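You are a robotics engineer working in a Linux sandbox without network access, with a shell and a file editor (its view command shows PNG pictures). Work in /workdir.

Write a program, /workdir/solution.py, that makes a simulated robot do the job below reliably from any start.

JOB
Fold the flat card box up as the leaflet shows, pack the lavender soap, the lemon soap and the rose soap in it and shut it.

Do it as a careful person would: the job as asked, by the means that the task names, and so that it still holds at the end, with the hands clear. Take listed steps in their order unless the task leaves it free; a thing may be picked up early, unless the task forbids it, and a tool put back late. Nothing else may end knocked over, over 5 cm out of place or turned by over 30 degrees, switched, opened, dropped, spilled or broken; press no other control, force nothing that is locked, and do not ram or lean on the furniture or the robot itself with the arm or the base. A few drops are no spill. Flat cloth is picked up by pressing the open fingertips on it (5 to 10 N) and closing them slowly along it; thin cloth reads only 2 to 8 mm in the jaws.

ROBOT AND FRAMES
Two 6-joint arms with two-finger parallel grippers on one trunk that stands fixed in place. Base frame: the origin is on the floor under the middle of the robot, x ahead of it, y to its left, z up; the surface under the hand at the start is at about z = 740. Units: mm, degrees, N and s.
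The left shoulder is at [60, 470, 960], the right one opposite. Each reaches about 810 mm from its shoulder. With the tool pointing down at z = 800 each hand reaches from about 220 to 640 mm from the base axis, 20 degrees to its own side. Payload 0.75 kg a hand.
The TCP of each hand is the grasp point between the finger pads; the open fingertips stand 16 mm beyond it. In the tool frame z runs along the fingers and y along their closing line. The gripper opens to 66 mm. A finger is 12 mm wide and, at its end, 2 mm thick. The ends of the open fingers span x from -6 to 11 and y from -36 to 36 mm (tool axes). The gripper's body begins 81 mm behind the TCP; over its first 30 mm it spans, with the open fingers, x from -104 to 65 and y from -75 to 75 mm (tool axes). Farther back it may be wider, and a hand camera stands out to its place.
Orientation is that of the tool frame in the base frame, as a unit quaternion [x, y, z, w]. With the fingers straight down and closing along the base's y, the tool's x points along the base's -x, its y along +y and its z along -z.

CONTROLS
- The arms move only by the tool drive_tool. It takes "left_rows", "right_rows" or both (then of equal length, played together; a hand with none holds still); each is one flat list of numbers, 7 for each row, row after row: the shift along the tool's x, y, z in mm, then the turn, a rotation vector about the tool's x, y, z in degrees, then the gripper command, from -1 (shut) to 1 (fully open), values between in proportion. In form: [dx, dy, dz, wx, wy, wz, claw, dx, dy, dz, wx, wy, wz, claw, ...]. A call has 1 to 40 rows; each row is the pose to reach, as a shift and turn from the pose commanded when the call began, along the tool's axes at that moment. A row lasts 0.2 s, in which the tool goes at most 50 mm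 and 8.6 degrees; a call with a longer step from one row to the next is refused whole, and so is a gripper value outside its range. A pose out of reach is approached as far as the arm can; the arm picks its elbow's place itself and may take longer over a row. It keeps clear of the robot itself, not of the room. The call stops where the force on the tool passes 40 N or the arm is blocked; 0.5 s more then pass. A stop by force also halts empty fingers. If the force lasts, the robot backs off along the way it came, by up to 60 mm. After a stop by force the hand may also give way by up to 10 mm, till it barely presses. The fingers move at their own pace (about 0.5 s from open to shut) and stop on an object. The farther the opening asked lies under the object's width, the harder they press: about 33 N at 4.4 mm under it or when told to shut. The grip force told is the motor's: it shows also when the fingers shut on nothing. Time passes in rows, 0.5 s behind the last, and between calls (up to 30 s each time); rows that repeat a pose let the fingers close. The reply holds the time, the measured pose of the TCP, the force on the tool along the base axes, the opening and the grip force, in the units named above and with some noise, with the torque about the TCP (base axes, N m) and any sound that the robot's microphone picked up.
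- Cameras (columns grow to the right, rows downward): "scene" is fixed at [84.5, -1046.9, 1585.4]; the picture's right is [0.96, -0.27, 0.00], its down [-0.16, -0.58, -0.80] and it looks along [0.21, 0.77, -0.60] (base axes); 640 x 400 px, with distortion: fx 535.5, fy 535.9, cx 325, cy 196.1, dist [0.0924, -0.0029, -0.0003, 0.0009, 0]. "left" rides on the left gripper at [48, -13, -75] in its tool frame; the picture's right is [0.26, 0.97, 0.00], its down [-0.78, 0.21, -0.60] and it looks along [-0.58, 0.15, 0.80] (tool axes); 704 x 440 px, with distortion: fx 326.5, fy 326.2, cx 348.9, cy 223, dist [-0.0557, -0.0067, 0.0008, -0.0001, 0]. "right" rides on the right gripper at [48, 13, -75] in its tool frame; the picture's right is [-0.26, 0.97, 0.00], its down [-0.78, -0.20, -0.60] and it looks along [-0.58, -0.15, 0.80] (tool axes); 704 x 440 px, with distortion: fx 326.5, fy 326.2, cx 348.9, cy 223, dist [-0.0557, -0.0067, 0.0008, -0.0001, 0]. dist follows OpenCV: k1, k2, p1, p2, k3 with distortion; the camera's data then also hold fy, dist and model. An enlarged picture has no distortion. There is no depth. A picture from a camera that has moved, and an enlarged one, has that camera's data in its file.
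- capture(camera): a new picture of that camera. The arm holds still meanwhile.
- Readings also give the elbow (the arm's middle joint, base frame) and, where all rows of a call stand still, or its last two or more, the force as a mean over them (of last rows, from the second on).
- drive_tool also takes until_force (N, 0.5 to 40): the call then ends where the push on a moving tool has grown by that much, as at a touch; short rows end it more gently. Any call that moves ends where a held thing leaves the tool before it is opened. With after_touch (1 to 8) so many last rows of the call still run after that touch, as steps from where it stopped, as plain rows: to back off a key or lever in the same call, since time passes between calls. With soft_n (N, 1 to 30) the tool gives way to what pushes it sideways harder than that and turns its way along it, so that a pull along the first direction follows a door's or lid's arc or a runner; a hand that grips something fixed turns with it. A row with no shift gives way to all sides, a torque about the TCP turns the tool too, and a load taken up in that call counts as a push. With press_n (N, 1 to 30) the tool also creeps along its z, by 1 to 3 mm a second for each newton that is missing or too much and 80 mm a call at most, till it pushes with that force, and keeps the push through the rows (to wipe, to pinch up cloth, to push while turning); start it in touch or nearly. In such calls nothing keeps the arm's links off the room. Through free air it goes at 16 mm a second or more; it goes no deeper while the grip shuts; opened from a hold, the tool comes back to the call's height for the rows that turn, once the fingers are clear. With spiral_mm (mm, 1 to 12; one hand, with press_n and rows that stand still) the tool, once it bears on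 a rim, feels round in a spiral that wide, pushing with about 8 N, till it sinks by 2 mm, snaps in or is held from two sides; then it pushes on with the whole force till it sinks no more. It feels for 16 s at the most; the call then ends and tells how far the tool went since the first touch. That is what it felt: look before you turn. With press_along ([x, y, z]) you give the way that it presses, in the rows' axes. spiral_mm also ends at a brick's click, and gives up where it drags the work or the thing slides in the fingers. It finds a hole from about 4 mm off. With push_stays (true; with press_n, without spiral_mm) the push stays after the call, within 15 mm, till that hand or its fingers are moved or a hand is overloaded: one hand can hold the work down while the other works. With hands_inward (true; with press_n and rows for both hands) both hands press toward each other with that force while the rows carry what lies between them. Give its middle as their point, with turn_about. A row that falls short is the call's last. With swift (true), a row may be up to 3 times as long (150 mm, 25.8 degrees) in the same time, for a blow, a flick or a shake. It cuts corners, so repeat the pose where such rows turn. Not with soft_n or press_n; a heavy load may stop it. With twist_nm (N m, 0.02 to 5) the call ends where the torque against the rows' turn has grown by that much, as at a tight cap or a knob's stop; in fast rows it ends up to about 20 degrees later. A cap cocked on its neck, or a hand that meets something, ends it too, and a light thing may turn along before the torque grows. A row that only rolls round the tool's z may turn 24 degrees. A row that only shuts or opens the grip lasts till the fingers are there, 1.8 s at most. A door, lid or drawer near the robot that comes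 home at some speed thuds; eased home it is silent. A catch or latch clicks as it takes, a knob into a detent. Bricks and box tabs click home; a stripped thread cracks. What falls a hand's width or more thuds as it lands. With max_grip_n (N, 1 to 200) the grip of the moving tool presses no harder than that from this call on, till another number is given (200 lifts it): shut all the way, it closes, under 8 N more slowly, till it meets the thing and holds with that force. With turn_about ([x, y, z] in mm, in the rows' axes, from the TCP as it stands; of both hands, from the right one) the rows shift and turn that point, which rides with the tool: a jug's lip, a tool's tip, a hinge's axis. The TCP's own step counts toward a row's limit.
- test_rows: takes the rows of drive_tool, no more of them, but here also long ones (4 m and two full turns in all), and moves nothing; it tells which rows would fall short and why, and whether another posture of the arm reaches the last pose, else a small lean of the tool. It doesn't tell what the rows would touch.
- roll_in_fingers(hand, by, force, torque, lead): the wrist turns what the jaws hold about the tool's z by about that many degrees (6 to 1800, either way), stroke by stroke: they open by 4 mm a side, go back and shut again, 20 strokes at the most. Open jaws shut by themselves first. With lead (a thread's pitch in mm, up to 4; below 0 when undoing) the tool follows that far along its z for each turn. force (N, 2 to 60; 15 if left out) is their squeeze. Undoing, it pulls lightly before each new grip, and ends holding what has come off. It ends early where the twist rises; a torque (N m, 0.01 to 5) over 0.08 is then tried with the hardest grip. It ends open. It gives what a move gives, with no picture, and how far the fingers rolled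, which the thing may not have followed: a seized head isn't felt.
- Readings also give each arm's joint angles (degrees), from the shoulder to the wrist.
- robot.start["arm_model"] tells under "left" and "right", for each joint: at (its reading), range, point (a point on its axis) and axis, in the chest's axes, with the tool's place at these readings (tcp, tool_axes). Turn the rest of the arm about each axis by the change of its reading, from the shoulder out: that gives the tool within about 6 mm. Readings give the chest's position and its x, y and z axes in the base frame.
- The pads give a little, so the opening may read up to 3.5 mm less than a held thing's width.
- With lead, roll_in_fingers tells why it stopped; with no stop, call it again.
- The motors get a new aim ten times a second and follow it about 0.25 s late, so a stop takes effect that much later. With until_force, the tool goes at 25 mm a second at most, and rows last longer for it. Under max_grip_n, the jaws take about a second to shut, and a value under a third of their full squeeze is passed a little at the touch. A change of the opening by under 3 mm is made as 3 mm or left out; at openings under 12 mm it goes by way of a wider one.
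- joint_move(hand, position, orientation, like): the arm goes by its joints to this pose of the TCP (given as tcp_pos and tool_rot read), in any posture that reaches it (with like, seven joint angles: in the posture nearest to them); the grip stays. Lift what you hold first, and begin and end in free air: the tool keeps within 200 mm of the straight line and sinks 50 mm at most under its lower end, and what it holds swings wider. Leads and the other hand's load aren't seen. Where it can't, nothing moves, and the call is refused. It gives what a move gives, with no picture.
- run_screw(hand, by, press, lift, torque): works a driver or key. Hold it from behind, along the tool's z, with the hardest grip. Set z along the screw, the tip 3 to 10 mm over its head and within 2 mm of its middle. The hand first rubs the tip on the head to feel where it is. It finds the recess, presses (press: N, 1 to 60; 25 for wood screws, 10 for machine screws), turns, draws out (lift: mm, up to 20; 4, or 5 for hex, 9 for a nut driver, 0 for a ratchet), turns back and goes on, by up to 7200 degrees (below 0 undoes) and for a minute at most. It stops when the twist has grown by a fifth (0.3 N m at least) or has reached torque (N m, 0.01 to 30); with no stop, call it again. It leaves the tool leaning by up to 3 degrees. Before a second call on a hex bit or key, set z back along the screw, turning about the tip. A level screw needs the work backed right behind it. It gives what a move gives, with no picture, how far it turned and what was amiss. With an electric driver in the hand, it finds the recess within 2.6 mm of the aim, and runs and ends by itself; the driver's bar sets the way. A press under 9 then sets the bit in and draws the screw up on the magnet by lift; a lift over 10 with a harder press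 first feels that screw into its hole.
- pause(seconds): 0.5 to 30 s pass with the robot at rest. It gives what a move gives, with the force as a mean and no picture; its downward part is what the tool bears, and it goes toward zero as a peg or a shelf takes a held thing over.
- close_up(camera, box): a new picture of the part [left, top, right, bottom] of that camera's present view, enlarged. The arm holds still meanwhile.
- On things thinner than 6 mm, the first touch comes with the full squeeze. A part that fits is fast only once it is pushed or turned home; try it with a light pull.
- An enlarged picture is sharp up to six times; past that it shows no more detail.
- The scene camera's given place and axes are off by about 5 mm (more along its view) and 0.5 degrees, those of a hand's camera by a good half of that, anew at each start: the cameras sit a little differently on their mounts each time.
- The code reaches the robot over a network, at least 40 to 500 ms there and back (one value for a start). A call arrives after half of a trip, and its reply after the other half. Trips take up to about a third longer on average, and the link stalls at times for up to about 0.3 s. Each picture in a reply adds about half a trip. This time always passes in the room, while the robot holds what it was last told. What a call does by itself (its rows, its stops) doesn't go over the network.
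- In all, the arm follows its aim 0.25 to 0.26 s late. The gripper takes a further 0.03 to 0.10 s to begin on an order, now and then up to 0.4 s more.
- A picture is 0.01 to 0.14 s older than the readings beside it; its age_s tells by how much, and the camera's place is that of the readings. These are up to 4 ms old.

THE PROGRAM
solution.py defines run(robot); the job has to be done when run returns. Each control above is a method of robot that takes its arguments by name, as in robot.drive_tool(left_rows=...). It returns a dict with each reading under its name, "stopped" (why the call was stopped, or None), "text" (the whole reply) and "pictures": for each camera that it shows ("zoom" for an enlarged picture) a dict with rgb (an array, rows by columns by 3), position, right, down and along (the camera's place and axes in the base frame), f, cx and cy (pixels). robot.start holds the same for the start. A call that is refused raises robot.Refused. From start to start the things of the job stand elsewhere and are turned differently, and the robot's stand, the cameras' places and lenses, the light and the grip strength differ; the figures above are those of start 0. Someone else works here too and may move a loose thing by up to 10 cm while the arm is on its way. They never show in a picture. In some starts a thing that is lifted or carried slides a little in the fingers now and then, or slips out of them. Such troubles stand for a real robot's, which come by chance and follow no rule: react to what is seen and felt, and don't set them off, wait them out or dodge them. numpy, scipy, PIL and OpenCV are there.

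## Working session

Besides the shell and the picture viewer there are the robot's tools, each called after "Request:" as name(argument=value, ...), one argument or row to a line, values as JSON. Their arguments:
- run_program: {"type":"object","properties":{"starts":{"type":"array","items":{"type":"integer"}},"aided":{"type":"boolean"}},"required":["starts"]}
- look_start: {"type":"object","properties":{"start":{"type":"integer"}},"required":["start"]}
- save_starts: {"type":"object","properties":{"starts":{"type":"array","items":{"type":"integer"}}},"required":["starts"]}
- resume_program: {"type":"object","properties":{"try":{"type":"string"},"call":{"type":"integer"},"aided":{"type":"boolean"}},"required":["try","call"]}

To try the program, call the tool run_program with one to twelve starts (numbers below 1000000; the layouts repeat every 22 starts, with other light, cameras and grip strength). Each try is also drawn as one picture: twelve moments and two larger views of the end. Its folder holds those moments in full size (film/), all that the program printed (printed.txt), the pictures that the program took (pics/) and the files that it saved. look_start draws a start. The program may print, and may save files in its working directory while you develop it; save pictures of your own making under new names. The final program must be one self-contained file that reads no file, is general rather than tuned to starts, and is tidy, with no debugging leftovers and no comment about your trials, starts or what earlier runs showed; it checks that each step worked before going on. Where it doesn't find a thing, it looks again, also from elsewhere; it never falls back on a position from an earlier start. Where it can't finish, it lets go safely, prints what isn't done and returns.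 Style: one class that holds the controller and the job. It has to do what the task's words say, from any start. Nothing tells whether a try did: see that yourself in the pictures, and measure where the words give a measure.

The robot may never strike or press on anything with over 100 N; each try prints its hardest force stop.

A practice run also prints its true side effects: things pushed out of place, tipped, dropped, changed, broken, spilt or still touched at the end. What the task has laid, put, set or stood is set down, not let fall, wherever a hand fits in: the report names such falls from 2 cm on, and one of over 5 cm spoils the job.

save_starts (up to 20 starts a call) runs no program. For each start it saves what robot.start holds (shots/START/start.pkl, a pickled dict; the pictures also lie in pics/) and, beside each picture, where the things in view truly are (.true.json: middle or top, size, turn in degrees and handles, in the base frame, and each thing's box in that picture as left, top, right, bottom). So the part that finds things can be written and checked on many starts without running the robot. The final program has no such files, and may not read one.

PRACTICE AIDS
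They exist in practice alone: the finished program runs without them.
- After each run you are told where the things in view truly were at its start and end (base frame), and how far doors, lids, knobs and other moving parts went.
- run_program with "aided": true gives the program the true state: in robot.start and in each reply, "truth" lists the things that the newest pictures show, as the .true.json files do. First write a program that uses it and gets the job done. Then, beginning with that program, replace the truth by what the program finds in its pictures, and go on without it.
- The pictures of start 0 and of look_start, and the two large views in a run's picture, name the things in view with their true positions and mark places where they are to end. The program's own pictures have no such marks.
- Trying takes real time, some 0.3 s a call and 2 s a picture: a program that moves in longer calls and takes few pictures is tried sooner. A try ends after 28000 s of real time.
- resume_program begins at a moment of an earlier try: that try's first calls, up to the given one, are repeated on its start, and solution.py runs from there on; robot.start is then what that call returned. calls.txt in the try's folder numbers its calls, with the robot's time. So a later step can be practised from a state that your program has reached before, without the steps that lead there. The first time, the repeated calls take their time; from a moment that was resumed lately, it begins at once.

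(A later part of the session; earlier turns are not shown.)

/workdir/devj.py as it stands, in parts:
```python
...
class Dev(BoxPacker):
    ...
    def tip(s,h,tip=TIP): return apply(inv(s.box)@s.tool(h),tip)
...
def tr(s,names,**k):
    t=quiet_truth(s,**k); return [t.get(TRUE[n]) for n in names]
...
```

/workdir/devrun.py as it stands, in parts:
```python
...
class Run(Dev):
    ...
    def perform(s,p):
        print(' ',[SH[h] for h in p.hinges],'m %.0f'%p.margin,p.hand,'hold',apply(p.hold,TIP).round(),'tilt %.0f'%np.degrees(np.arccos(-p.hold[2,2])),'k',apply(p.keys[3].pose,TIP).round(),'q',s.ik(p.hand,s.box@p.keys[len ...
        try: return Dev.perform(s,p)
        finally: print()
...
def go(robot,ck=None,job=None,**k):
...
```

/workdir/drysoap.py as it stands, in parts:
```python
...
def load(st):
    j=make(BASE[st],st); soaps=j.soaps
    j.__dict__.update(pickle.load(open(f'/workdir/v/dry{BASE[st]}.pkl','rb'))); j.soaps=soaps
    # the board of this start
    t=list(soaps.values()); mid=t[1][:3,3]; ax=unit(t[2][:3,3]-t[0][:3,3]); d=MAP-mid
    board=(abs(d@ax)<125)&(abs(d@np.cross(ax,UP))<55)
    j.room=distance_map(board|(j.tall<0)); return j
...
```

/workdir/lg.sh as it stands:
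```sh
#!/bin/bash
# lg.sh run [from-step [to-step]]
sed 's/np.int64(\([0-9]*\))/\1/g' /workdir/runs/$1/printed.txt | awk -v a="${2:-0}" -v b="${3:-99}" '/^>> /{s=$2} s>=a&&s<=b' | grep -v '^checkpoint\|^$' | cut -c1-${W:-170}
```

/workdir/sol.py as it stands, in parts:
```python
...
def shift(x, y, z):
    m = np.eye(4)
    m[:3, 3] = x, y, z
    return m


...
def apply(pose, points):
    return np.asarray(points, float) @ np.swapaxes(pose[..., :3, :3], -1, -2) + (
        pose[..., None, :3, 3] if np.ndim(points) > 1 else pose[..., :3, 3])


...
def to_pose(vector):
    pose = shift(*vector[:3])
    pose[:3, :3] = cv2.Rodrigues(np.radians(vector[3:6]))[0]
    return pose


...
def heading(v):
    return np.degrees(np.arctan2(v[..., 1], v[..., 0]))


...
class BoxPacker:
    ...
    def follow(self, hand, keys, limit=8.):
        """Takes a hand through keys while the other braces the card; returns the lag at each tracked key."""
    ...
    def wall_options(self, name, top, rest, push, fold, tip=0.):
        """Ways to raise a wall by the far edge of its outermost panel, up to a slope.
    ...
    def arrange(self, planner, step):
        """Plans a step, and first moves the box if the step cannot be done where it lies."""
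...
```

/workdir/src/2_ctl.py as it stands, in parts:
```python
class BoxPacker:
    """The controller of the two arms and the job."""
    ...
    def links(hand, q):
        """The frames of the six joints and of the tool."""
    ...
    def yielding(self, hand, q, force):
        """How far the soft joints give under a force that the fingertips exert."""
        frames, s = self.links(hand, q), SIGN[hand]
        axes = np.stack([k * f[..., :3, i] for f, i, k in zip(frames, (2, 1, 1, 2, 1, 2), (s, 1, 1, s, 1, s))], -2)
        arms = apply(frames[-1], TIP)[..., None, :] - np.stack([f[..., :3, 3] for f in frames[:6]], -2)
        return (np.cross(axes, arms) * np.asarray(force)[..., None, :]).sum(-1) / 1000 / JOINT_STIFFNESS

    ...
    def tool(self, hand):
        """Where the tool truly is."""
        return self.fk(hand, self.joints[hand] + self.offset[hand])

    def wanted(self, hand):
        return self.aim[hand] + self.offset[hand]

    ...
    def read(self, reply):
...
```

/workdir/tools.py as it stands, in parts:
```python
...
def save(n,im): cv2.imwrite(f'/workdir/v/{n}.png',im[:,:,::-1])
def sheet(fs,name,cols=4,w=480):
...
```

View /workdir/runs/070_start139/film.png

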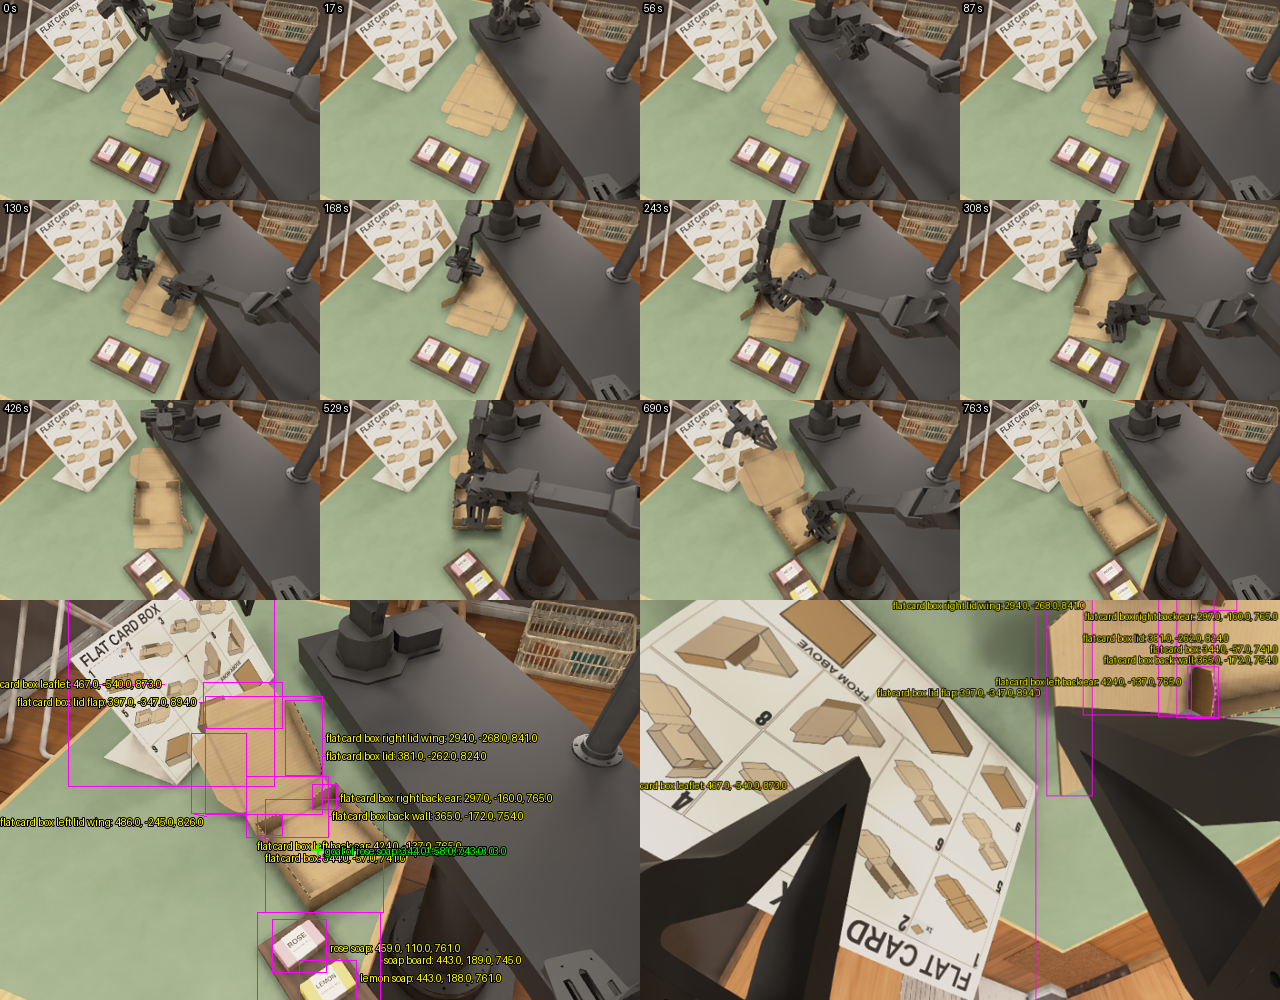

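View /workdir/runs/070_start139/map.png

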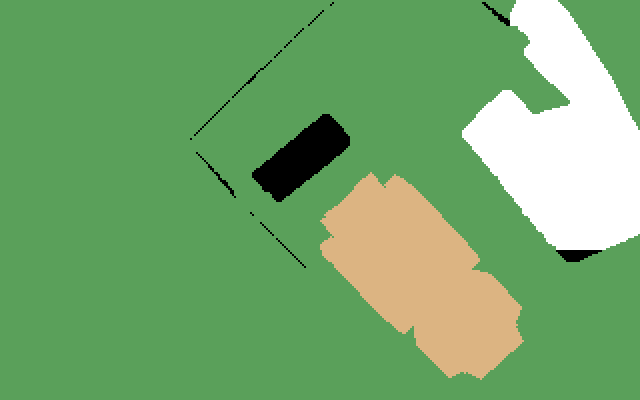

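```bash
cd /workdir && for s in 132 133 134 135 138 140 142 143 145 146 149; do echo "== $s"; ./lg.sh 070_start$s 0 2 | grep -v "^   fit\|^>>\|soaps\|cal \|^Trouble" | cut -c1-130 | grep -v "^ M" | tail -n +2 | head -9; done
```

```text
== 132
  ['s+'] m 10 right hold [-38. -64.   3.] tilt 30 k [119. -80.   2.] q [ 40.  51.  68.   4.  66. -52.] call 46
 14:-1/-1/22 34:-2/-2/22 54:-2/-2/16 76:1/-1/15 102:-0/-1/14 129:3/-1/11 156:11/4/17 156:8/8/18
 T [329.0, -51.0, 741.0] 0.0 tilt 0 s+ 86 be+ -16
carry right [385. -60.] -12.32374985167023
  ['s-'] m 9 left hold [38. 64.  3.] tilt 40 k [-108.   80.    3.] q [ 63.  41.  88.  -6.  47. 145.] call 79
 14:-1/-1/14 34:-3/-1/12 54:4/-0/11 76:-2/-1/12 102:1/-0/9 129:1/0/13 156:8/5/27 156:4/8/23
 T [387.0, -60.0, 741.0] -13.0 tilt 0 s+ 86 s- 91 fe+ -16 fe- -33 be+ -16 be- -35
== 133
  ['s+'] m 10 right hold [-58.  -0.   3.] tilt 29 k [119.   0.   2.] q [ 33.  38.  95.   8.  49. -17.] call 46
 14:-2/-2/18 34:-1/-2/16 54:-1/-2/14 76:4/-1/13 102:2/-0/9 129:-3/-1/7 156:9/4/20 156:4/6/21
 T [339.0, -128.0, 741.0] -45.0 tilt 0 s+ 93 fe+ -39 be+ -39
carry right [385. -80.] -21.11559222180712
  ['s-'] m 10 left hold [38. 64.  3.] tilt 30 k [-119.   80.    2.] q [ 63.  42.  86.  -5.  48. -46.] call 79
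 14:3/1/17 34:0/2/17 54:-9/-1/9 76:-3/-2/7 102:-1/-2/14 129:1/-1/13 156:9/5/26 156:4/7/20
 T [389.0, -85.0, 741.0] -22.0 tilt 0 s+ 93 s- 92 fe+ -39 fe- -35 be+ -39 be- -36
== 134
  ['s+'] m 10 right hold [-58.   0.   3.] tilt 24 k [119.   0.   2.] q [ 32.  38.  95.   8.  49. -18.] call 45
 14:-2/-1/16 34:-1/-2/17 54:1/-1/14 76:5/0/11 102:-2/-0/10 129:-3/-1/8 156:8/4/20 156:4/6/20
 T [338.0, -127.0, 741.0] -45.0 tilt 0 s+ 91 fe+ -33 be+ -33
carry right [370. -80.] -32.988132680301916
  ['s-'] m 9 left hold [38. 64.  3.] tilt 26 k [-108.   80.    3.] q [ 60.  41.  87.  -4.  47. -61.] call 78
 14:6/3/18 34:3/4/10 54:-13/-0/9 76:-4/-1/7 102:-0/-1/3 129:-1/-2/13 156:7/4/31 156:1/4/16
 T [368.0, -76.0, 741.0] -33.0 tilt 0 s+ 91 s- 92 fe+ -33 fe- -34 be+ -33 be- -36
== 135
  ['s+'] m 10 right hold [-58. -64.   3.] tilt 37 k [108. -80.   3.] q [ 44.  57.  55.   4.  72. -48.] call 47
 14:-0/-0/26 34:-2/-1/24 54:-3/-2/17 76:-2/-2/18 102:1/-2/16 129:3/-1/11 156:11/3/16 156:8/7/18
 T [330.0, -3.0, 741.0] 0.0 tilt 0 s+ 86 fe+ -13 be+ -13
carry left [385.  20.] 11.71194724873323
  ['s-'] m 8 right hold [ 58. -64.   3.] tilt 34 k [-108.  -80.    3.] q [ 61.  36.  98.  -7.  42. -36.] call 80
 14:0/0/17 34:-3/-1/14 54:-1/-1/9 76:-1/-2/9 102:1/-1/7 129:0/-1/12 156:7/5/29 156:2/6/23
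 T [377.0, 21.0, 741.0] 12.0 tilt 0 s+ 86 s- 92 fe+ -13 be+ -13 be- -36
== 138
  ['s+'] m 10 right hold [-58.   0.   3.] tilt 31 k [119.   0.   2.] q [ 29.  25. 120.  10.  37. -24.] call 45
 14:-4/-2/16 34:-4/-2/10 54:-3/-2/7 76:2/-1/8 102:1/-1/8 129:3/1/8 156:7/8/23 156:3/8/21
 T [268.0, -197.0, 741.0] -45.0 tilt 0 s+ 92 fe+ -36 be+ -36
carry right [ 355. -220.] -33.361846525590906
  ['s-'] m 9 left hold [19. 64.  3.] tilt 21 k [-119.   80.    2.] q [ 68.  65.  39.  -4.  71. -54.] call 78
 14:6/2/30 34:21/8/18  ! 219.5 stopped in row 3 (left hand): the force on the tool passed its limit at 40 N (the readings are from
 T! [355.0, -215.0, 741.0] -33.0 tilt 0 s+ 92 s- 1 fe+ -36 be+ -36
  ['s-'] m 10 left hold [19. 64.  3.] tilt 26 k [-119.   80.    2.] q [ 67.  64.  41.  -4.  70. 125.] call 102
  ! 267.7 stopped in row 9 (left hand): the force on the tool passed its limit at 40 N (the readings are from after the stop); the
== 140
  ['s+'] m 10 right hold [-58.  -0.   3.] tilt 29 k [119.   0.   2.] q [ 32.  38.  94.   8.  49. -18.] call 46
 14:-1/-1/20 34:-1/-1/16 54:1/-1/13 76:2/-0/11 102:0/-0/8 129:-3/-1/7 156:9/4/21 156:5/7/18
 T [339.0, -128.0, 741.0] -45.0 tilt 0 s+ 92 fe+ -37 be+ -37
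carry right [ 385. -100.] -21.07486747909242
  ['s-'] m 10 left hold [38. 64.  3.] tilt 14 k [-119.   80.    2.] q [ 63.  44.  82.  -5.  50. 134.] call 79
 14:6/3/15 34:-18/-2/9 54:-2/-2/12 76:3/-1/10 102:-0/-1/4 129:-1/-2/12 156:7/3/32 156:2/4/28
 T [382.0, -97.0, 741.0] -22.0 tilt 0 s+ 92 s- 92 fe+ -37 fe- -39 be+ -37 be- -39
== 142
  ['s+'] m 10 right hold [-38.   0.   3.] tilt 37 k [119.   0.   2.] q [ 29.  26. 120.  10.  37. -24.] call 45
 14:-2/-2/18 34:-2/-2/12 54:-2/-2/7 76:3/-1/8 102:1/-0/7 129:1/-0/8 156:7/7/23 156:3/8/21
 T [268.0, -197.0, 741.0] -45.0 tilt 0 s+ 93 fe+ -38 be+ -38
carry right [ 355. -180.] -32.1915424624394
  ['s-'] m 10 left hold [19. 64.  3.] tilt 28 k [-119.   80.    2.] q [ 66.  54.  62.  -4.  59. 126.] call 78
 14:7/3/18 34:-10/-0/14 54:-4/-1/16 76:-0/-2/8 102:-1/-2/8 129:-2/-2/19 156:6/1/36 156:2/2/25
 T [360.0, -176.0, 741.0] -33.0 tilt 0 s+ 93 s- 92 fe+ -38 fe- -36 be+ -38 be- -37
== 143
  ['s+'] m 10 right hold [-58.  64.   3.] tilt 12 k [119.  80.   2.] q [ 31.  34. 102.   8.  46. -19.] call 45
 14:-1/-1/19 34:-1/-2/12 54:-2/-2/7 76:3/-1/10 102:1/-1/8 129:0/-1/8 156:8/5/21 156:5/8/20
 T [268.0, -198.0, 741.0] -45.0 tilt 0 s+ 92 fe+ -36 be+ -36
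carry right [ 355. -160.] -33.25028178835242
  ['s-'] m 10 left hold [38. 64.  3.] tilt 18 k [-119.   80.    2.] q [ 66.  51.  67.  -4.  57. -54.] call 78
 14:7/3/17 34:-20/-2/8 54:0/-2/13 76:3/-1/11 102:-1/-2/7 129:-1/-2/15 156:7/2/31 156:3/4/23
 T [358.0, -153.0, 741.0] -32.0 tilt 0 s+ 92 s- 90 fe+ -35 fe- -30 be+ -36 be- -30
== 145
  ['s+'] m 10 right hold [-58.  -0.   3.] tilt 29 k [119.   0.   2.] q [ 33.  37.  97.   8.  48. -17.] call 46
 14:-0/-0/19 34:-20/-2/11 54:-20/-2/11 76:-10/-2/8 102:-9/-2/8 129:-7/-2/4 156:-5/-2/3 156:-5/-2/4
 T! [330.0, -126.0, 741.0] -46.0 tilt 0 
  ['s+'] m 10 right hold [-58.  -0.   3.] tilt 37 k [119.   0.   2.] q [ 33.  36.  98.   8.  47. -17.] call 76
 14:-3/-2/21 34:-2/-2/18 54:-1/-2/13 76:6/-0/12 102:0/-0/10 129:-1/-1/8 156:8/5/18 156:5/8/20
 T [329.0, -127.0, 741.0] -46.0 tilt 0 s+ 89 fe+ -27 be+ -27
carry right [ 370. -100.] -22.39404810357938
  ['s-'] m 10 left hold [38. 64.  3.] tilt 34 k [-108.   80.    3.] q [ 63.  44.  82.  -5.  49. 134.] call 109
 14:3/1/16 34:-5/-0/16 54:-1/-1/12 76:0/-0/6 102:-1/-1/13 129:0/-1/14 156:7/4/22 156:4/6/23
== 146
  ['s+'] m 10 right hold [-58. -64.   3.] tilt 23 k [119. -80.   2.] q [ 39.  52.  66.   4.  67. -52.] call 45
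 14:-1/-1/26 34:-3/-2/22 54:-3/-2/17 76:-3/-2/16 102:-0/-2/15 129:3/-1/13 156:10/3/15 156:8/6/15
 T [330.0, -51.0, 741.0] 0.0 tilt 0 s+ 86 be+ -12
carry left [385. -20.] -12.540155573892774
  ['s-'] m 10 left hold [19. 64.  3.] tilt 34 k [-108.   80.    3.] q [ 61.  36.  97.  -7.  42. -37.] call 78
 14:3/1/18 34:-3/0/18 54:-6/-2/9 76:1/-1/10 102:1/-1/6 129:-1/-2/14 156:7/4/33 156:-1/3/18
 T [384.0, -21.0, 741.0] -13.0 tilt 0 s+ 86 s- 93 fe+ -12 fe- -39 be+ -12 be- -39
== 149
  ['s+'] m 10 right hold [-38.  64.   3.] tilt 28 k [119.  80.   2.] q [ 31.  35. 101.   8.  45. -19.] call 45
 14:-1/-1/17 34:-1/-1/13 54:2/-1/13 76:2/-0/13 102:2/0/13 129:-1/0/7 156:10/6/19 156:5/8/23
 T [268.0, -199.0, 741.0] -45.0 tilt 0 s+ 91 fe+ -32 be+ -35
carry right [ 355. -200.] -33.47781934501963
  ['s-'] m 10 left hold [19. 64.  3.] tilt 19 k [-119.   80.    2.] q [ 67.  59.  52.  -4.  64. -55.] call 78
 14:10/4/15 34:21/8/16 54:38/8/39 76:32/8/40  ! 215.9 stopped in row 3 (right hand): the force on the tool passed its limit at 40 
 T! [376.0, -204.0, 741.0] -35.0 tilt 0 s+ 90 s- 1 fe+ -31 be+ -35
  ['s-'] m 10 left hold [38. 64.  3.] tilt 31 k [-119.   80.    2.] q [ 66.  65.  40.  -3.  70. -58.] call 104
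 14:11/4/11 34:19/8/14  ! 267.2 stopped in row 3 (left hand): the force on the tool passed its limit at 40 N (the readings are fro
```

```bash
cd /workdir && cat tips.py; cat dev.py | head -40; python3 tips.py 070_start149 2 82 96; python3 tips.py 070_start140 2 83 96
```

```text
"""tips.py run ck a b : tips in the model's box frame for calls a..b"""
from ds import *
import sys
run,ck,a,b=sys.argv[1],sys.argv[2],int(sys.argv[3]),int(sys.argv[4])
log=pickle.load(open(f'/workdir/runs/{run}/log.pkl','rb')); j=Run.__new__(Run); j.__dict__.update(pickle.load(open(f'/workdir/runs/{run}/{ck}.pkl','rb')))
for i in range(a,b+1):
    n,k,r=log[i]
    if 'left_tcp_pos' not in r: print(i,n); continue
    BoxPacker.read(j,r); print(i,r['time_s'],n[:5],*[f"{h[0]}{len(k.get(h+'_rows',[]))//7} {j.tip(h)} g{r[h+'_opening']} F{(np.array(r[h+'_contact_force'])@j.box[:3,:3]).round()}" for h in HANDS])
import pickle, numpy as np
class Rec:
    """Logs every call and reply (without pixels)."""
    def __init__(s, robot):
        s.r=robot; s.log=[('start',{},s.strip(robot.start))]; s.start=robot.start; s.Refused=robot.Refused
    def strip(s,r):
        d={k:v for k,v in r.items() if k!='pictures'}
        d['pictures']={c:{k:v for k,v in p.items() if k!='rgb'} for c,p in (r.get('pictures') or {}).items()}
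        return d
    def __getattr__(s,n):
        f=getattr(s.r,n)
        def g(**k):
            r=f(**k); s.log.append((n,k,s.strip(r))); return r
        return g
    def save(s): pickle.dump(s.log,open('log.pkl','wb'))
82 191.3 drive l16 [-77.2  81.9 179.8] g65.9 F[-12.   2.   1.] r0 [ 62.1 138.7   3.4] g0.0 F[ 0. -5. 25.]
83 capture
84 196.7 drive l21 [-111.9  118.    17.9] g40.0 F[-12.   6.   3.] r0 [ 62.1 138.7   3.4] g0.0 F[ 0. -5. 25.]
85 198.1 drive l4 [-87.  121.5   7.2] g40.0 F[-15.   5.   3.] r4 [ 62.1 138.7   3.4] g0.0 F[ 0. -3. 24.]
86 199.1 drive l2 [-84.3 121.8   0.9] g40.6 F[-20.   6.   7.] r2 [ 62.1 138.7   3.3] g0.0 F[-1. -4. 24.]
87 201.5 drive l9 [-74.3 123.    2. ] g42.4 F[-17.  -2.   4.] r9 [ 61.9 138.8   3.4] g0.0 F[ 9.  3. 24.]
88 204.5 drive l12 [-74.5 123.3   6.2] g42.1 F[-8. -6.  3.] r12 [ 62.  138.9   3.5] g0.0 F[ 7. -4. 24.]
89 206.6 drive l8 [-80.8 126.2   1.4] g40.5 F[-19.   7.   7.] r8 [ 62.3 138.7   3.4] g0.0 F[-1. -6. 24.]
90 209.0 drive l9 [-74.4 125.8   1.6] g42.9 F[-36.   5.   6.] r9 [ 62.  138.9   3.4] g0.0 F[ 9. -0. 25.]
91 210.4 drive l4 [-74.6 125.7   3.4] g42.9 F[-11.  -5.  -9.] r4 [ 62.  138.9   3.4] g0.0 F[ 9.  0. 25.]
92 212.3 drive l4 [-73.5 125.7   8.7] g43.5 F[ -1. -11. -11.] r4 [ 62.2 139.    3.4] g0.0 F[11.  5. 24.]
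93 213.7 drive l4 [-73.5 125.3   3.3] g44.2 F[ 27. -25. -14.] r4 [ 62.6 139.    3.4] g0.0 F[ 9. -4. 24.]
94 214.8 drive l2 [-61.4 126.6   6.3] g44.0 F[ 27. -24. -17.] r2 [ 70.2 138.7   3. ] g0.0 F[12.  0. 23.]
95 215.9 drive l3 [-54.1 131.8   7.9] g40.2 F[-10.   5.   2.] r3 [ 74.  139.8   5. ] g0.0 F[2. 1. 1.]
96 close_up
83 210.5 drive l18 [-103.9   24.5  152.7] g66.0 F[-9.  4.  0.] r0 [ 18.7 128.3   4. ] g0.0 F[ 1.  2. 26.]
84 capture
85 215.3 drive l19 [-169.3   63.8   17.3] g40.0 F[ 1. -0.  3.] r0 [ 18.6 128.2   4. ] g0.0 F[ 1.  2. 25.]
86 216.7 drive l4 [-142.8   73.4    8.1] g40.0 F[-9.  2.  2.] r4 [ 18.6 128.2   4. ] g0.0 F[ 2.  1. 25.]
87 217.7 drive l2 [-140.6   75.2    1.9] g40.4 F[-12.   3.   6.] r2 [ 18.6 128.2   3.9] g0.0 F[ 1.  2. 26.]
88 220.0 drive l9 [-132.6   78.4    2. ] g42.4 F[-19.  -4.   3.] r9 [ 18.8 128.1   4. ] g0.0 F[ 9.  4. 24.]
89 223.0 drive l12 [-132.8   78.7    5.8] g42.0 F[-9. -6.  4.] r12 [ 18.8 128.    4.1] g0.0 F[ 8. -3. 24.]
90 225.2 drive l8 [-138.8   78.9    1.8] g40.0 F[-11.   3.   7.] r8 [ 18.8 128.2   3.9] g0.0 F[ 0.  6. 28.]
91 227.5 drive l9 [-132.9   79.9    1.9] g42.4 F[-20.  -4.   6.] r9 [ 18.9 128.    3.9] g0.0 F[10.  3. 25.]
92 228.9 drive l4 [-132.7   79.9    7.5] g42.4 F[-10.  -7.  -8.] r4 [ 19. 128.   4.] g0.0 F[ 9.  6. 25.]
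93 230.8 drive l4 [-112.2   89.    40.8] g41.2 F[-7. -6. -1.] r4 [ 19. 128.   4.] g0.0 F[ 9.  9. 26.]
94 232.1 drive l4 [-112.2   98.4   35.1] g40.8 F[ 9. -6. -4.] r4 [ 18.8 127.9   4.1] g0.0 F[ 7. -0. 24.]
95 233.5 drive l4 [-104.8  100.7   40.5] g40.8 F[ 7. -4. -7.] r4 [ 18.9 128.    4. ] g0.0 F[ 2.  2. 26.]
96 234.5 drive l2 [-87.6 105.7  45.9] g40.8 F[-3. -1.  2.] r2 [ 18.9 128.    4. ] g0.0 F[ 4. -0. 25.]
```

```bash
cd /workdir && cat > wr.py <<'EOF'
"""wr.py run ck a b : wrench from commanded-minus-measured joints (commanded pose integrated from the rows)"""
from ds import *
import sys
np.set_printoptions(precision=1,suppress=True,linewidth=200)
def trace(run,ck):
    log=pickle.load(open(f'/workdir/runs/{run}/log.pkl','rb')); j=Run.__new__(Run); j.__dict__.update(pickle.load(open(f'/workdir/runs/{run}/{ck}.pkl','rb')))
    cmd=dict(j.commanded)
    for i in range(j.calls+1,len(log)):
        n,k,r=log[i]
        if 'left_tcp_pos' not in r: continue
        BoxPacker.read(j,r)
        for h in HANDS:
            if n=='drive_tool' and h+'_rows' in k: cmd[h]=cmd[h]@to_pose(np.array(k[h+'_rows'][-7:-1]))
            if r['stopped']: cmd[h]=j.fk(h,j.joints[h]+.7*j.sag(j.joints[h]))
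            if n=='joint_move' and k['hand']==h: cmd[h]=shift(*k['position']); cmd[h][:3,:3]=Rotation.from_quat(k['orientation']).as_matrix()
        yield i,j,r,cmd,k
def wrench(j,h,cmd):
    q=j.joints[h]; dq=j.ik(h,cmd)-q-j.sag(q)
    A=np.array([j.yielding(h,q,f) for f in np.eye(3)]).T
    w=1/JOINT_FRICTION; F=np.linalg.lstsq(A*w[:,None],dq*w,rcond=None)[0]
    return dq,F,dq-A@F
if __name__=='__main__':
    run,ck,a,b,h=sys.argv[1],sys.argv[2],int(sys.argv[3]),int(sys.argv[4]),sys.argv[5]
    B=shift(*eval(sys.argv[6])[:2],0)@rz(eval(sys.argv[6])[2]) if len(sys.argv)>6 else None
    for i,j,r,cmd,k in trace(run,ck):
        if a<=i<=b:
            if B is not None: B[2,3]=j.box[2,3]; j.box=B
            dq,F,res=wrench(j,h,cmd[h]); T=inv(j.box)@j.tool(h)
            print(i,'tip',j.tip(h),'z',(T[:3,2]*57.3).round(),'dq',dq,'F',F@j.box[:3,:3],'res',res,'g',r[h+'_opening'])
EOF
python3 wr.py 070_start149 2 85 94 left "(359.9,-197.1,-33.4)"; echo; python3 wr.py 070_start132 2 86 94 left "(387,-60,-12.5)"
```

```text
85 tip [-132.6   79.3    7.2] z [  6.  -0. -57.] dq [-0.4  1.1 -1.   0.1  0.3 -0.1] F [-1.   1.3 -0.6] res [-0.1  0.9 -1.2  0.2  0.  -0.1] g 40.0
86 tip [-129.9   78.9    0.9] z [  5.   0. -57.] dq [-0.5  1.  -0.3  0.  -0.6 -0.2] F [ 3.8 -1.2 -7.4] res [-0.1  0.3 -0.5  0.2  0.  -0.2] g 40.6
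87 tip [-119.9   78.     2. ] z [  6.  -0. -57.] dq [-3.6  0.2 -1.3 -1.5 -1.8 -0.1] F [13.9  1.1 -2.9] res [-0.1  0.4 -0.5  0.1  0.  -0. ] g 42.4
88 tip [-120.    78.4    6.2] z [  6.  -0. -57.] dq [-3.1  0.7 -1.  -1.7 -1.1  0.3] F [ 9.7  2.7 -1.1] res [ 0.2  0.9 -0.5 -0.3  0.   0.4] g 42.1
89 tip [-125.6   82.6    1.4] z [  6.   0. -57.] dq [-0.1  1.2 -0.5  0.1 -0.3 -0.4] F [ 2.2 -1.1 -5.6] res [-0.1  0.6 -0.7  0.1  0.  -0.4] g 40.5
90 tip [-119.4   80.8    1.6] z [  6.   0. -57.] dq [-3.5 -0.  -0.9 -1.5 -2.4  0.2] F [16.7 -1.  -5.6] res [-0.  -0.  -0.1  0.1 -0.   0.3] g 42.9
91 tip [-119.6   80.8    3.4] z [  5.   0. -57.] dq [-3.7 -2.4 -1.6 -1.4 -1.5 -0.1] F [11.8  2.2 10. ] res [-0.2 -0.6 -0.   0.4 -0.  -0.1] g 42.9
92 tip [-118.5   80.5    8.7] z [  6.   1. -57.] dq [-4.  -3.3 -1.5 -2.6 -2.3  0.5] F [16.3  1.3 17.4] res [ 0.2 -0.4  0.9 -0.4 -0.   0.6] g 43.5
93 tip [-118.6   80.2    3.3] z [ 10.   2. -56.] dq [-4.3 -4.8 -0.7 -3.1 -3.4  0.4] F [22.1 -1.4 17.3] res [ 0.2 -1.5  2.4 -0.3 -0.1  0.5] g 44.2
94 tip [-106.5   78.9    6.3] z [ 16.   2. -55.] dq [-3.9 -5.  -1.3 -2.8 -2.8  0.5] F [17.6 -0.2 21.1] res [ 0.  -1.4  1.8 -0.1 -0.1  0.6] g 44.0

86 tip [-122.2   75.8    7.8] z [  6.  -0. -57.] dq [-0.3  0.6 -0.  -0.4 -0.2  0.1] F [ 1.7 -0.3 -3.2] res [ 0.1  0.3 -0.1 -0.2  0.   0.1] g 61.9
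87 tip [-120.    75.5    3. ] z [  6.   0. -57.] dq [-0.8  0.9  0.1  0.  -0.6 -0.6] F [  4.1  -2.2 -10.4] res [-0.1 -0.1 -0.1  0.2 -0.  -0.6] g 62.3
88 tip [-107.8   76.     3.3] z [  6.  -0. -57.] dq [-4.   0.1 -0.7 -1.8 -1.5  0.3] F [14.5  0.1 -4.1] res [ 0.1  0.1  0.  -0.1  0.   0.2] g 65.0
89 tip [-107.4   76.5   11. ] z [  6.  -1. -57.] dq [-3.5  0.8 -0.1 -1.9 -1.   0.2] F [12.3  1.1 -7.7] res [ 0.2  0.2  0.1 -0.4  0.   0.1] g 64.6
90 tip [-116.1   77.2    3. ] z [  6.   0. -57.] dq [-0.4  0.8  0.1  0.  -0.7 -0.4] F [  3.9  -3.1 -10.3] res [-0.1 -0.1 -0.   0.1 -0.  -0.4] g 62.7
91 tip [-107.1   78.6    3.3] z [  6.  -0. -57.] dq [-3.8  0.2 -1.  -1.8 -1.4  0.1] F [14.1  0.  -2.7] res [ 0.1  0.4 -0.2 -0.2  0.   0. ] g 65.0
92 tip [-104.6   78.2   15. ] z [  7.  -0. -57.] dq [-4.1 -1.3 -1.5 -1.1 -0.9 -0.5] F [11.2  2.9  7.6] res [-0.3 -0.1 -0.4  0.6  0.  -0.5] g 65.0
93 tip [-96.8  78.   29.7] z [  6.  -2. -57.] dq [-3.6 -0.9 -1.  -1.1 -0.8 -0.2] F [9.8 2.9 5.4] res [-0.2 -0.1 -0.1  0.4 -0.  -0.3] g 64.2
94 tip [-91.   77.7  34.7] z [  6.  -7. -57.] dq [-2.8 -0.9  0.3 -0.7 -0.8 -0.3] F [7.8 2.1 1.6] res [-0.1 -0.6  0.8  0.3 -0.  -0.3] g 63.5
```

```bash
cd /workdir && ls runs/070_start149/film runs/070_start138/film; ls runs/070_start149/pics | tail -20 | tr '\n' ' '; cat tools.py | head -40
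```

```text
runs/070_start138/film:
00_0s.png
01_10s.png
02_36s.png
03_57s.png
04_82s.png
05_102s.png
06_132s.png
07_161s.png
08_191s.png
09_229s.png
10_287s.png
11_334s.png

runs/070_start149/film:
00_0s.png
01_10s.png
02_30s.png
03_58s.png
04_85s.png
05_105s.png
06_128s.png
07_160s.png
08_197s.png
09_252s.png
10_299s.png
11_333s.png
089_zoom.json 089_zoom.png 099_right.json 099_right.png 105_left.json 105_left.png 120_zoom.json 120_zoom.png 129_right.json 129_right.png 135_left.json 135_left.png 148_zoom.json 148_zoom.png 157_right.json 157_right.png 163_left.json 163_left.png 172_zoom.json 172_zoom.png import json,cv2,numpy as np,pickle,glob
def load(f):
    d=json.load(open(f.replace('.png','.json'))); d={k:(np.array(v) if isinstance(v,list) else v) for k,v in d.items()}
    d['rgb']=cv2.imread(f)[:,:,::-1].copy(); return d
def proj(c,P):
    q=(np.asarray(P,float)-c['position'])@np.array([c['right'],c['down'],c['along']]).T
    x,y=q[...,0]/q[...,2],q[...,1]/q[...,2]
    if 'dist' in c:
        k1,k2,p1,p2,k3=c['dist']; r=x*x+y*y; g=1+k1*r+k2*r*r+k3*r**3
        x,y=x*g+2*p1*x*y+p2*(r+2*x*x), y*g+p1*(r+2*y*y)+2*p2*x*y
    return np.stack([c['f']*x+c['cx'],c.get('fy',c['f'])*y+c['cy']],-1)
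def rect(c,x0,x1,y0,y1,s,z=743):
    # picture: x to the right = -y (base), down = -x
    Y,X=np.meshgrid(np.arange(y1,y0,-1/s),np.arange(x1,x0,-1/s))
    uv=proj(c,np.stack([X,Y,X*0+z],-1)).astype(np.float32)
    return cv2.remap(c['rgb'],uv[...,0],uv[...,1],cv2.INTER_CUBIC)
def save(n,im): cv2.imwrite(f'/workdir/v/{n}.png',im[:,:,::-1])
def sheet(fs,name,cols=4,w=480):
    ims=[]
    for f in fs:
        m=cv2.imread(f) if isinstance(f,str) else np.ascontiguousarray(f[:,:,::-1])
        m=cv2.resize(m,(w,w*5//8),interpolation=cv2.INTER_AREA)
        if isinstance(f,str): cv2.putText(m,f.split('/')[-1][:-4],(4,16),0,.5,(0,0,255),2)
        ims.append(m)
    while len(ims)%cols: ims.append(ims[0]*0)
    cv2.imwrite(f'/workdir/v/{name}.png',np.vstack([np.hstack(ims[i:i+cols]) for i in range(0,len(ims),cols)]))
```

```bash
cd /workdir && python3 -c "
from tools import *
sheet(['runs/070_start149/film/08_197s.png','runs/070_start149/pics/120_zoom.png','runs/070_start149/film/09_252s.png','runs/070_start138/film/08_191s.png'],'s',2,640)"; ls runs/070_start149/pics | grep png | tr '\n' ' '
```

```text
000_left.png 000_right.png 000_scene.png 001_scene.png 004_scene.png 007_right.png 009_right.png 011_right.png 014_right.png 016_right.png 019_right.png 021_right.png 026_left.png 028_left.png 031_left.png 034_left.png 036_left.png 039_left.png 041_left.png 058_zoom.png 065_right.png 088_right.png 089_zoom.png 099_right.png 105_left.png 120_zoom.png 129_right.png 135_left.png 148_zoom.png 157_right.png 163_left.png 172_zoom.png 
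```

View /workdir/v/s.png

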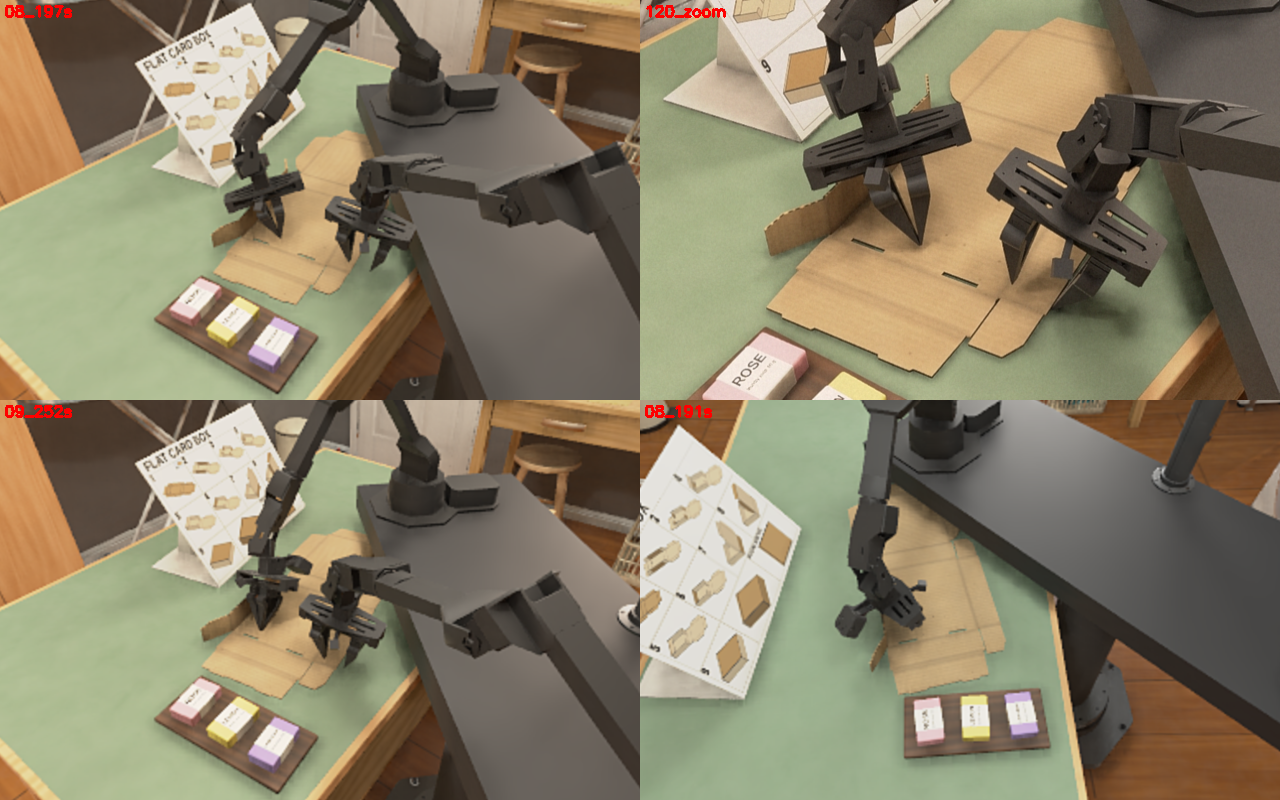

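```bash
cd /workdir && cat > tq.py <<'EOF'
from wr import *
def torques(j,h,r):
    q=j.joints[h]; fr=j.links(h,q); s=SIGN[h]
    ax=np.array([k*f[:3,i] for f,i,k in zip(fr,(2,1,1,2,1,2),(s,1,1,s,1,s))]); arm=fr[-1][:3,3]-np.array([f[:3,3] for f in fr[:6]])
    return -(np.cross(ax,arm)@np.array(r[h+'_contact_force'])/1000+ax@np.array(r[h+'_ft_torque']))
if __name__=='__main__':
    import glob,os
    rows=[]
    for d in sorted(glob.glob('runs/070_*')):
        run=os.path.basename(d)
        for i,j,r,cmd,k in trace(run,'1'):
            if r['stopped']: break
            for h in HANDS:
                dq=j.ik(h,cmd[h])-j.joints[h]
                if h+'_rows' in k: rows.append(np.r_[int(run[-3:]),i,SIGN[h],j.joints[h],dq,torques(j,h,r)])
    R=np.array(rows); np.save('v/tq.npy',R)
    import matplotlib; matplotlib.use('Agg'); import matplotlib.pyplot as plt
EOF
python3 tq.py 2>&1 | tail -1; python3 - <<'EOF'
import numpy as np,cv2
R=np.load('/workdir/v/tq.npy'); np.set_printoptions(precision=1,suppress=True,linewidth=200)
print(R[(R[:,0]==149)&(R[:,1]>=85)&(R[:,2]<0)][:,1:])
im=np.full((640,1200,3),255,np.uint8)
for a in range(6):
    ox,oy=200+400*(a%3),160+320*(a//3); sx=25; sy=[18,10,12,30,30,60][a]
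    cv2.line(im,(ox-190,oy),(ox+190,oy),(0,0,0)); cv2.line(im,(ox,oy-150),(ox,oy+150),(0,0,0))
    for t in range(-7,8): cv2.line(im,(ox+t*sx,oy-3),(ox+t*sx,oy+3),(0,0,0))
    for t in range(-15,16):
        if abs(t*sy)<150: cv2.line(im,(ox-3,oy-t*sy),(ox+3,oy-t*sy),(0,0,0))
    for r in R:
        c=int(np.clip((r[4]+10)*3.3,0,255)); cv2.circle(im,(int(ox+np.clip(r[9+a]*sx,-195,195)),int(oy-np.clip(r[15+a]*sy,-155,155))),1,(255-c,0,c),-1)
cv2.imwrite('/workdir/v/s.png',im)
EOF
```

```text
ModuleNotFoundError: No module named 'matplotlib'
[[ 85.   -1.   67.4  55.9  57.6  -4.9  63.1 -54.6  -0.4  -0.3  -1.5   0.1   0.3  -0.1   0.1  -1.5  -4.1  -0.1  -3.   -0.1]
 [ 86.   -1.   67.2  57.9  54.6  -4.7  64.9 -55.   -0.5  -0.3  -0.8   0.   -0.6  -0.2  -0.4  -0.2  -4.5  -0.3  -4.1  -0. ]
 [ 87.   -1.   66.7  59.3  51.7  -4.6  65.5 -55.6  -3.6  -1.2  -1.8  -1.5  -1.8  -0.1  -4.4  -1.2  -3.9  -1.5  -3.5   0. ]
 [ 88.   -1.   66.7  58.4  52.6  -4.5  65.1 -55.3  -3.1  -0.6  -1.5  -1.7  -1.1   0.3  -4.8   0.4  -1.1  -1.5  -1.5   0.1]
 [ 89.   -1.   66.8  57.8  54.8  -5.2  64.3 -54.8  -0.1  -0.2  -1.    0.1  -0.3  -0.4   0.   -0.1  -4.2  -0.2  -3.9  -0. ]
 [ 90.   -1.   66.5  59.5  51.4  -4.8  66.1 -55.9  -3.5  -1.4  -1.5  -1.5  -2.4   0.2  -4.3  -3.7  -9.1  -1.9  -7.1  -0. ]
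 [ 91.   -1.   66.5  59.5  51.   -4.8  66.7 -55.8  -3.7  -3.8  -2.1  -1.4  -1.5  -0.1  -5.2  -6.9  -5.2  -1.9  -1.7  -0. ]
 [ 92.   -1.   66.6  59.1  50.8  -5.1  67.2 -55.2  -4.   -4.7  -2.1  -2.6  -2.3   0.5  -6.5  -6.3  -2.7  -2.5   0.3   0.1]
 [ 93.   -1.   67.9  57.2  56.1  -9.2  61.3 -52.3  -4.3  -6.2  -1.2  -3.1  -3.4   0.4  -8.1  -2.2   5.6  -2.7   5.7   0. ]
 [ 94.   -1.   68.8  55.3  60.6 -15.   53.8 -48.2  -3.9  -6.3  -1.9  -2.8  -2.8   0.5  -8.2  -4.3   4.6  -2.3   5.4   0. ]]
```

View /workdir/v/s.png

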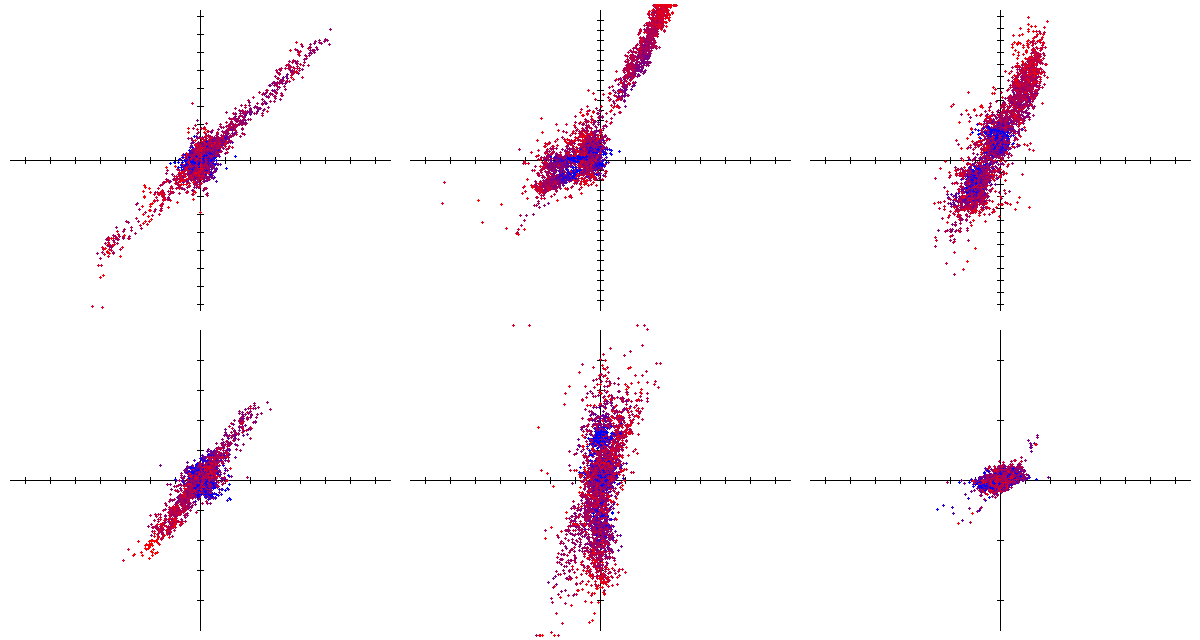

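```bash
cd /workdir && cat > solution.py <<'EOF'
import sys; sys.path.insert(0,'/workdir')
from devrun import *
from wr import wrench
def spare(j,h,key,q2):
    P=j.box@key.pose; tip=apply(P,TIP); A=shift(*tip)@rz(heading(tip-SHOULDER[h]))
    C=A@ry(np.linspace(-9,9,181))@inv(A)@P; i=np.nanargmin(abs(j.ik(h,C)[:,1]-q2))
    print('tilt %.1f'%(i/10-9),end=' '); return key._replace(pose=inv(j.box)@C[i])
def job(j):
    name='side-'; ears=['front ear-','back ear-']
    p=j.arrange(j.any_plan,[Step(j.wall_options(name,156,90,14,5.5),[name,*ears],[name])])
    h=p.hand
    def show():
        dq,F,res=wrench(j,h,j.commanded[h]); print(j.tr([name],p=(-100,0,10),w=300),j.tip(h),'q',j.joints[h][1:3],'dq',dq[1:3],'F',F@j.box[:3,:3])
    j.perform(p._replace(keys=p.keys[:2]))
    for mode in (0,1,2):
        print('mode',mode)
        j.follow(h,p.keys[2:6]); q2=j.wanted(h)[1]; show()
        for n,k in enumerate(p.keys[6:10]):
            j.follow(h,[spare(j,h,k,q2+(mode-1)*.25*(n+1)) if mode else k]); show()
        j.follow(h,p.keys[10:13]+p.keys[1:2]); show()
        if j.true.get('right side',0)>4: break
def run(robot): go(robot,'070_start138/2',job)
EOF
```

```text
(no output)
```

Request:
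resume_program(
  try="070_start138",
  call=70,
  aided=true,
)

```text
start 138: the program ran to its end; ended at 182 s after 8 calls; force stops 0; side effects: none; picture: runs/071_start138/film.png
truly, at the start (base frame, mm): flat card box middle [268.0, -198.0, 741.0], turned 135.0 degrees; lavender soap middle [416.0, 95.0, 761.0], turned -129.0 degrees; flat card box inside top [267.0, -199.0, 743.0], turned 135.0 degrees; lemon soap middle [475.0, 41.0, 761.0], turned -134.0 degrees; rose soap middle [534.0, -13.0, 761.0], turned -128.0 degrees; flat card box left side middle [350.0, -280.0, 741.0], turned to 0.0 degrees (shut 90.0, open 0.0); flat card box left front ear middle [437.0, -193.0, 741.0], turned to -0.0 degrees (shut 90.0, open 0.0); flat card box right front ear middle [273.0, -30.0, 741.0], turned to -0.0 degrees (shut 90.0, open 0.0); soap board middle [475.0, 41.0, 745.0], turned -132.0 degrees; flat card box left back ear middle [265.0, -365.0, 741.0], turned to 0.0 degrees (shut 90.0, open 0.0); flat card box inner wall middle [392.0, -74.0, 741.0], turned to 0.0 degrees (shut 90.0, open 0.0); flat card box wall top middle [373.0, -93.0, 741.0], turned to -0.0 degrees (shut 90.0, open 0.0); flat card box front wall middle [354.0, -113.0, 741.0], turned to -0.0 degrees (shut 90.0, open 0.0); flat card box back wall middle [183.0, -284.0, 741.0], turned to -0.0 degrees (shut 90.0, open 0.0); flat card box right side middle [187.0, -116.0, 741.0], turned to 0.0 degrees (shut 90.0, open 0.0); card box leaflet middle [631.0, -501.0, 873.0], turned -139.0 degrees
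truly, at the end (base frame, mm): flat card box middle [354.0, -216.0, 741.0], turned 147.0 degrees; lavender soap middle [416.0, 95.0, 761.0], turned -129.0 degrees; flat card box inside top [353.0, -218.0, 743.0], turned 147.0 degrees; lemon soap middle [475.0, 41.0, 761.0], turned -134.0 degrees; rose soap middle [534.0, -13.0, 761.0], turned -128.0 degrees; flat card box left back ear middle [381.0, -371.0, 766.0], turned to -36.3 degrees (shut 90.0, open 0.0); flat card box left side middle [430.0, -266.0, 766.0], turned to 91.7 degrees (shut 90.0, open 0.0); flat card box back wall middle [288.0, -318.0, 742.0], turned to 0.0 degrees (shut 90.0, open 0.0); flat card box left lid wing middle [313.0, -475.0, 742.0], turned to 0.0 degrees (shut 90.0, open 0.0); flat card box lid middle [226.0, -415.0, 742.0], turned to -0.0 degrees (shut 90.0, open 0.0); flat card box left front ear middle [508.0, -177.0, 766.0], turned to -36.3 degrees (shut 90.0, open 0.0); flat card box right back ear middle [192.0, -255.0, 742.0], turned to 0.1 degrees (shut 90.0, open 0.0); flat card box right side middle [257.0, -154.0, 742.0], turned to 0.1 degrees (shut 90.0, open 0.0); flat card box front wall middle [420.0, -115.0, 742.0], turned to 0.2 degrees (shut 90.0, open 0.0); flat card box right lid wing middle [135.0, -360.0, 742.0], turned to 0.0 degrees (shut 90.0, open 0.0); flat card box wall top middle [434.0, -92.0, 742.0], turned to -0.0 degrees (shut 90.0, open 0.0)
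truly, parts that move: flat card box left side turns from 90 (shut) to 0 (open) degrees: 0 at the start, 0 to 157.7 on the way, 91.7 at the end; flat card box left front ear turns from 90 (shut) to 0 (open) degrees: -0 at the start, -68.4 to -0 on the way, -36.3 at the end; flat card box right front ear turns from 90 (shut) to 0 (open) degrees: -0 at the start, -0 to 0.2 on the way, 0.2 at the end; flat card box left back ear turns from 90 (shut) to 0 (open) degrees: 0 at the start, -68.4 to 0 on the way, -36.3 at the end; flat card box inner wall turns from 90 (shut) to 0 (open) degrees: 0 at the start, 0 to 0 on the way, -0 at the end; flat card box wall top turns from 90 (shut) to 0 (open) degrees: -0 at the start, -0 to -0 on the way, -0 at the end; flat card box front wall turns from 90 (shut) to 0 (open) degrees: -0 at the start, -0 to 0.2 on the way, 0.2 at the end; flat card box back wall turns from 90 (shut) to 0 (open) degrees: -0 at the start, -0 to 0.1 on the way, 0 at the end
carry right [ 355. -220.] -33.361846525590906
   fit [np.int64(233), np.int64(236), np.int64(236)] {} [-2.3 -1.6 -0.1]
Traceback (most recent call last):
  File "/workdir/devrun.py", line 43, in go
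    try: (job or Run.do_job)(j)
         ~~~~~~~~~~~~~~~~~~~^^^
  File "solution.py", line 14, in job
    j.perform(p._replace(keys=p.keys[:2]))
    ~~~~~~~~~^^^^^^^^^^^^^^^^^^^^^^^^^^^^^
  File "/workdir/devrun.py", line 17, in perform
    print(' ',[SH[h] for h in p.hinges],'m %.0f'%p.margin,p.hand,'hold',apply(p.hold,TIP).round(),'tilt %.0f'%np.degrees(np.arccos(-p.hold[2,2])),'k',apply(p.keys[3].pose,TIP).round(),'q',s.ik(p.hand,s.box@p.keys[len(p.keys)//2].pose).round(),'call',s.n())
                                                                                                                                                            ~~~~~~^^^
IndexError: list index out of range

end t 182.0 real 62
```

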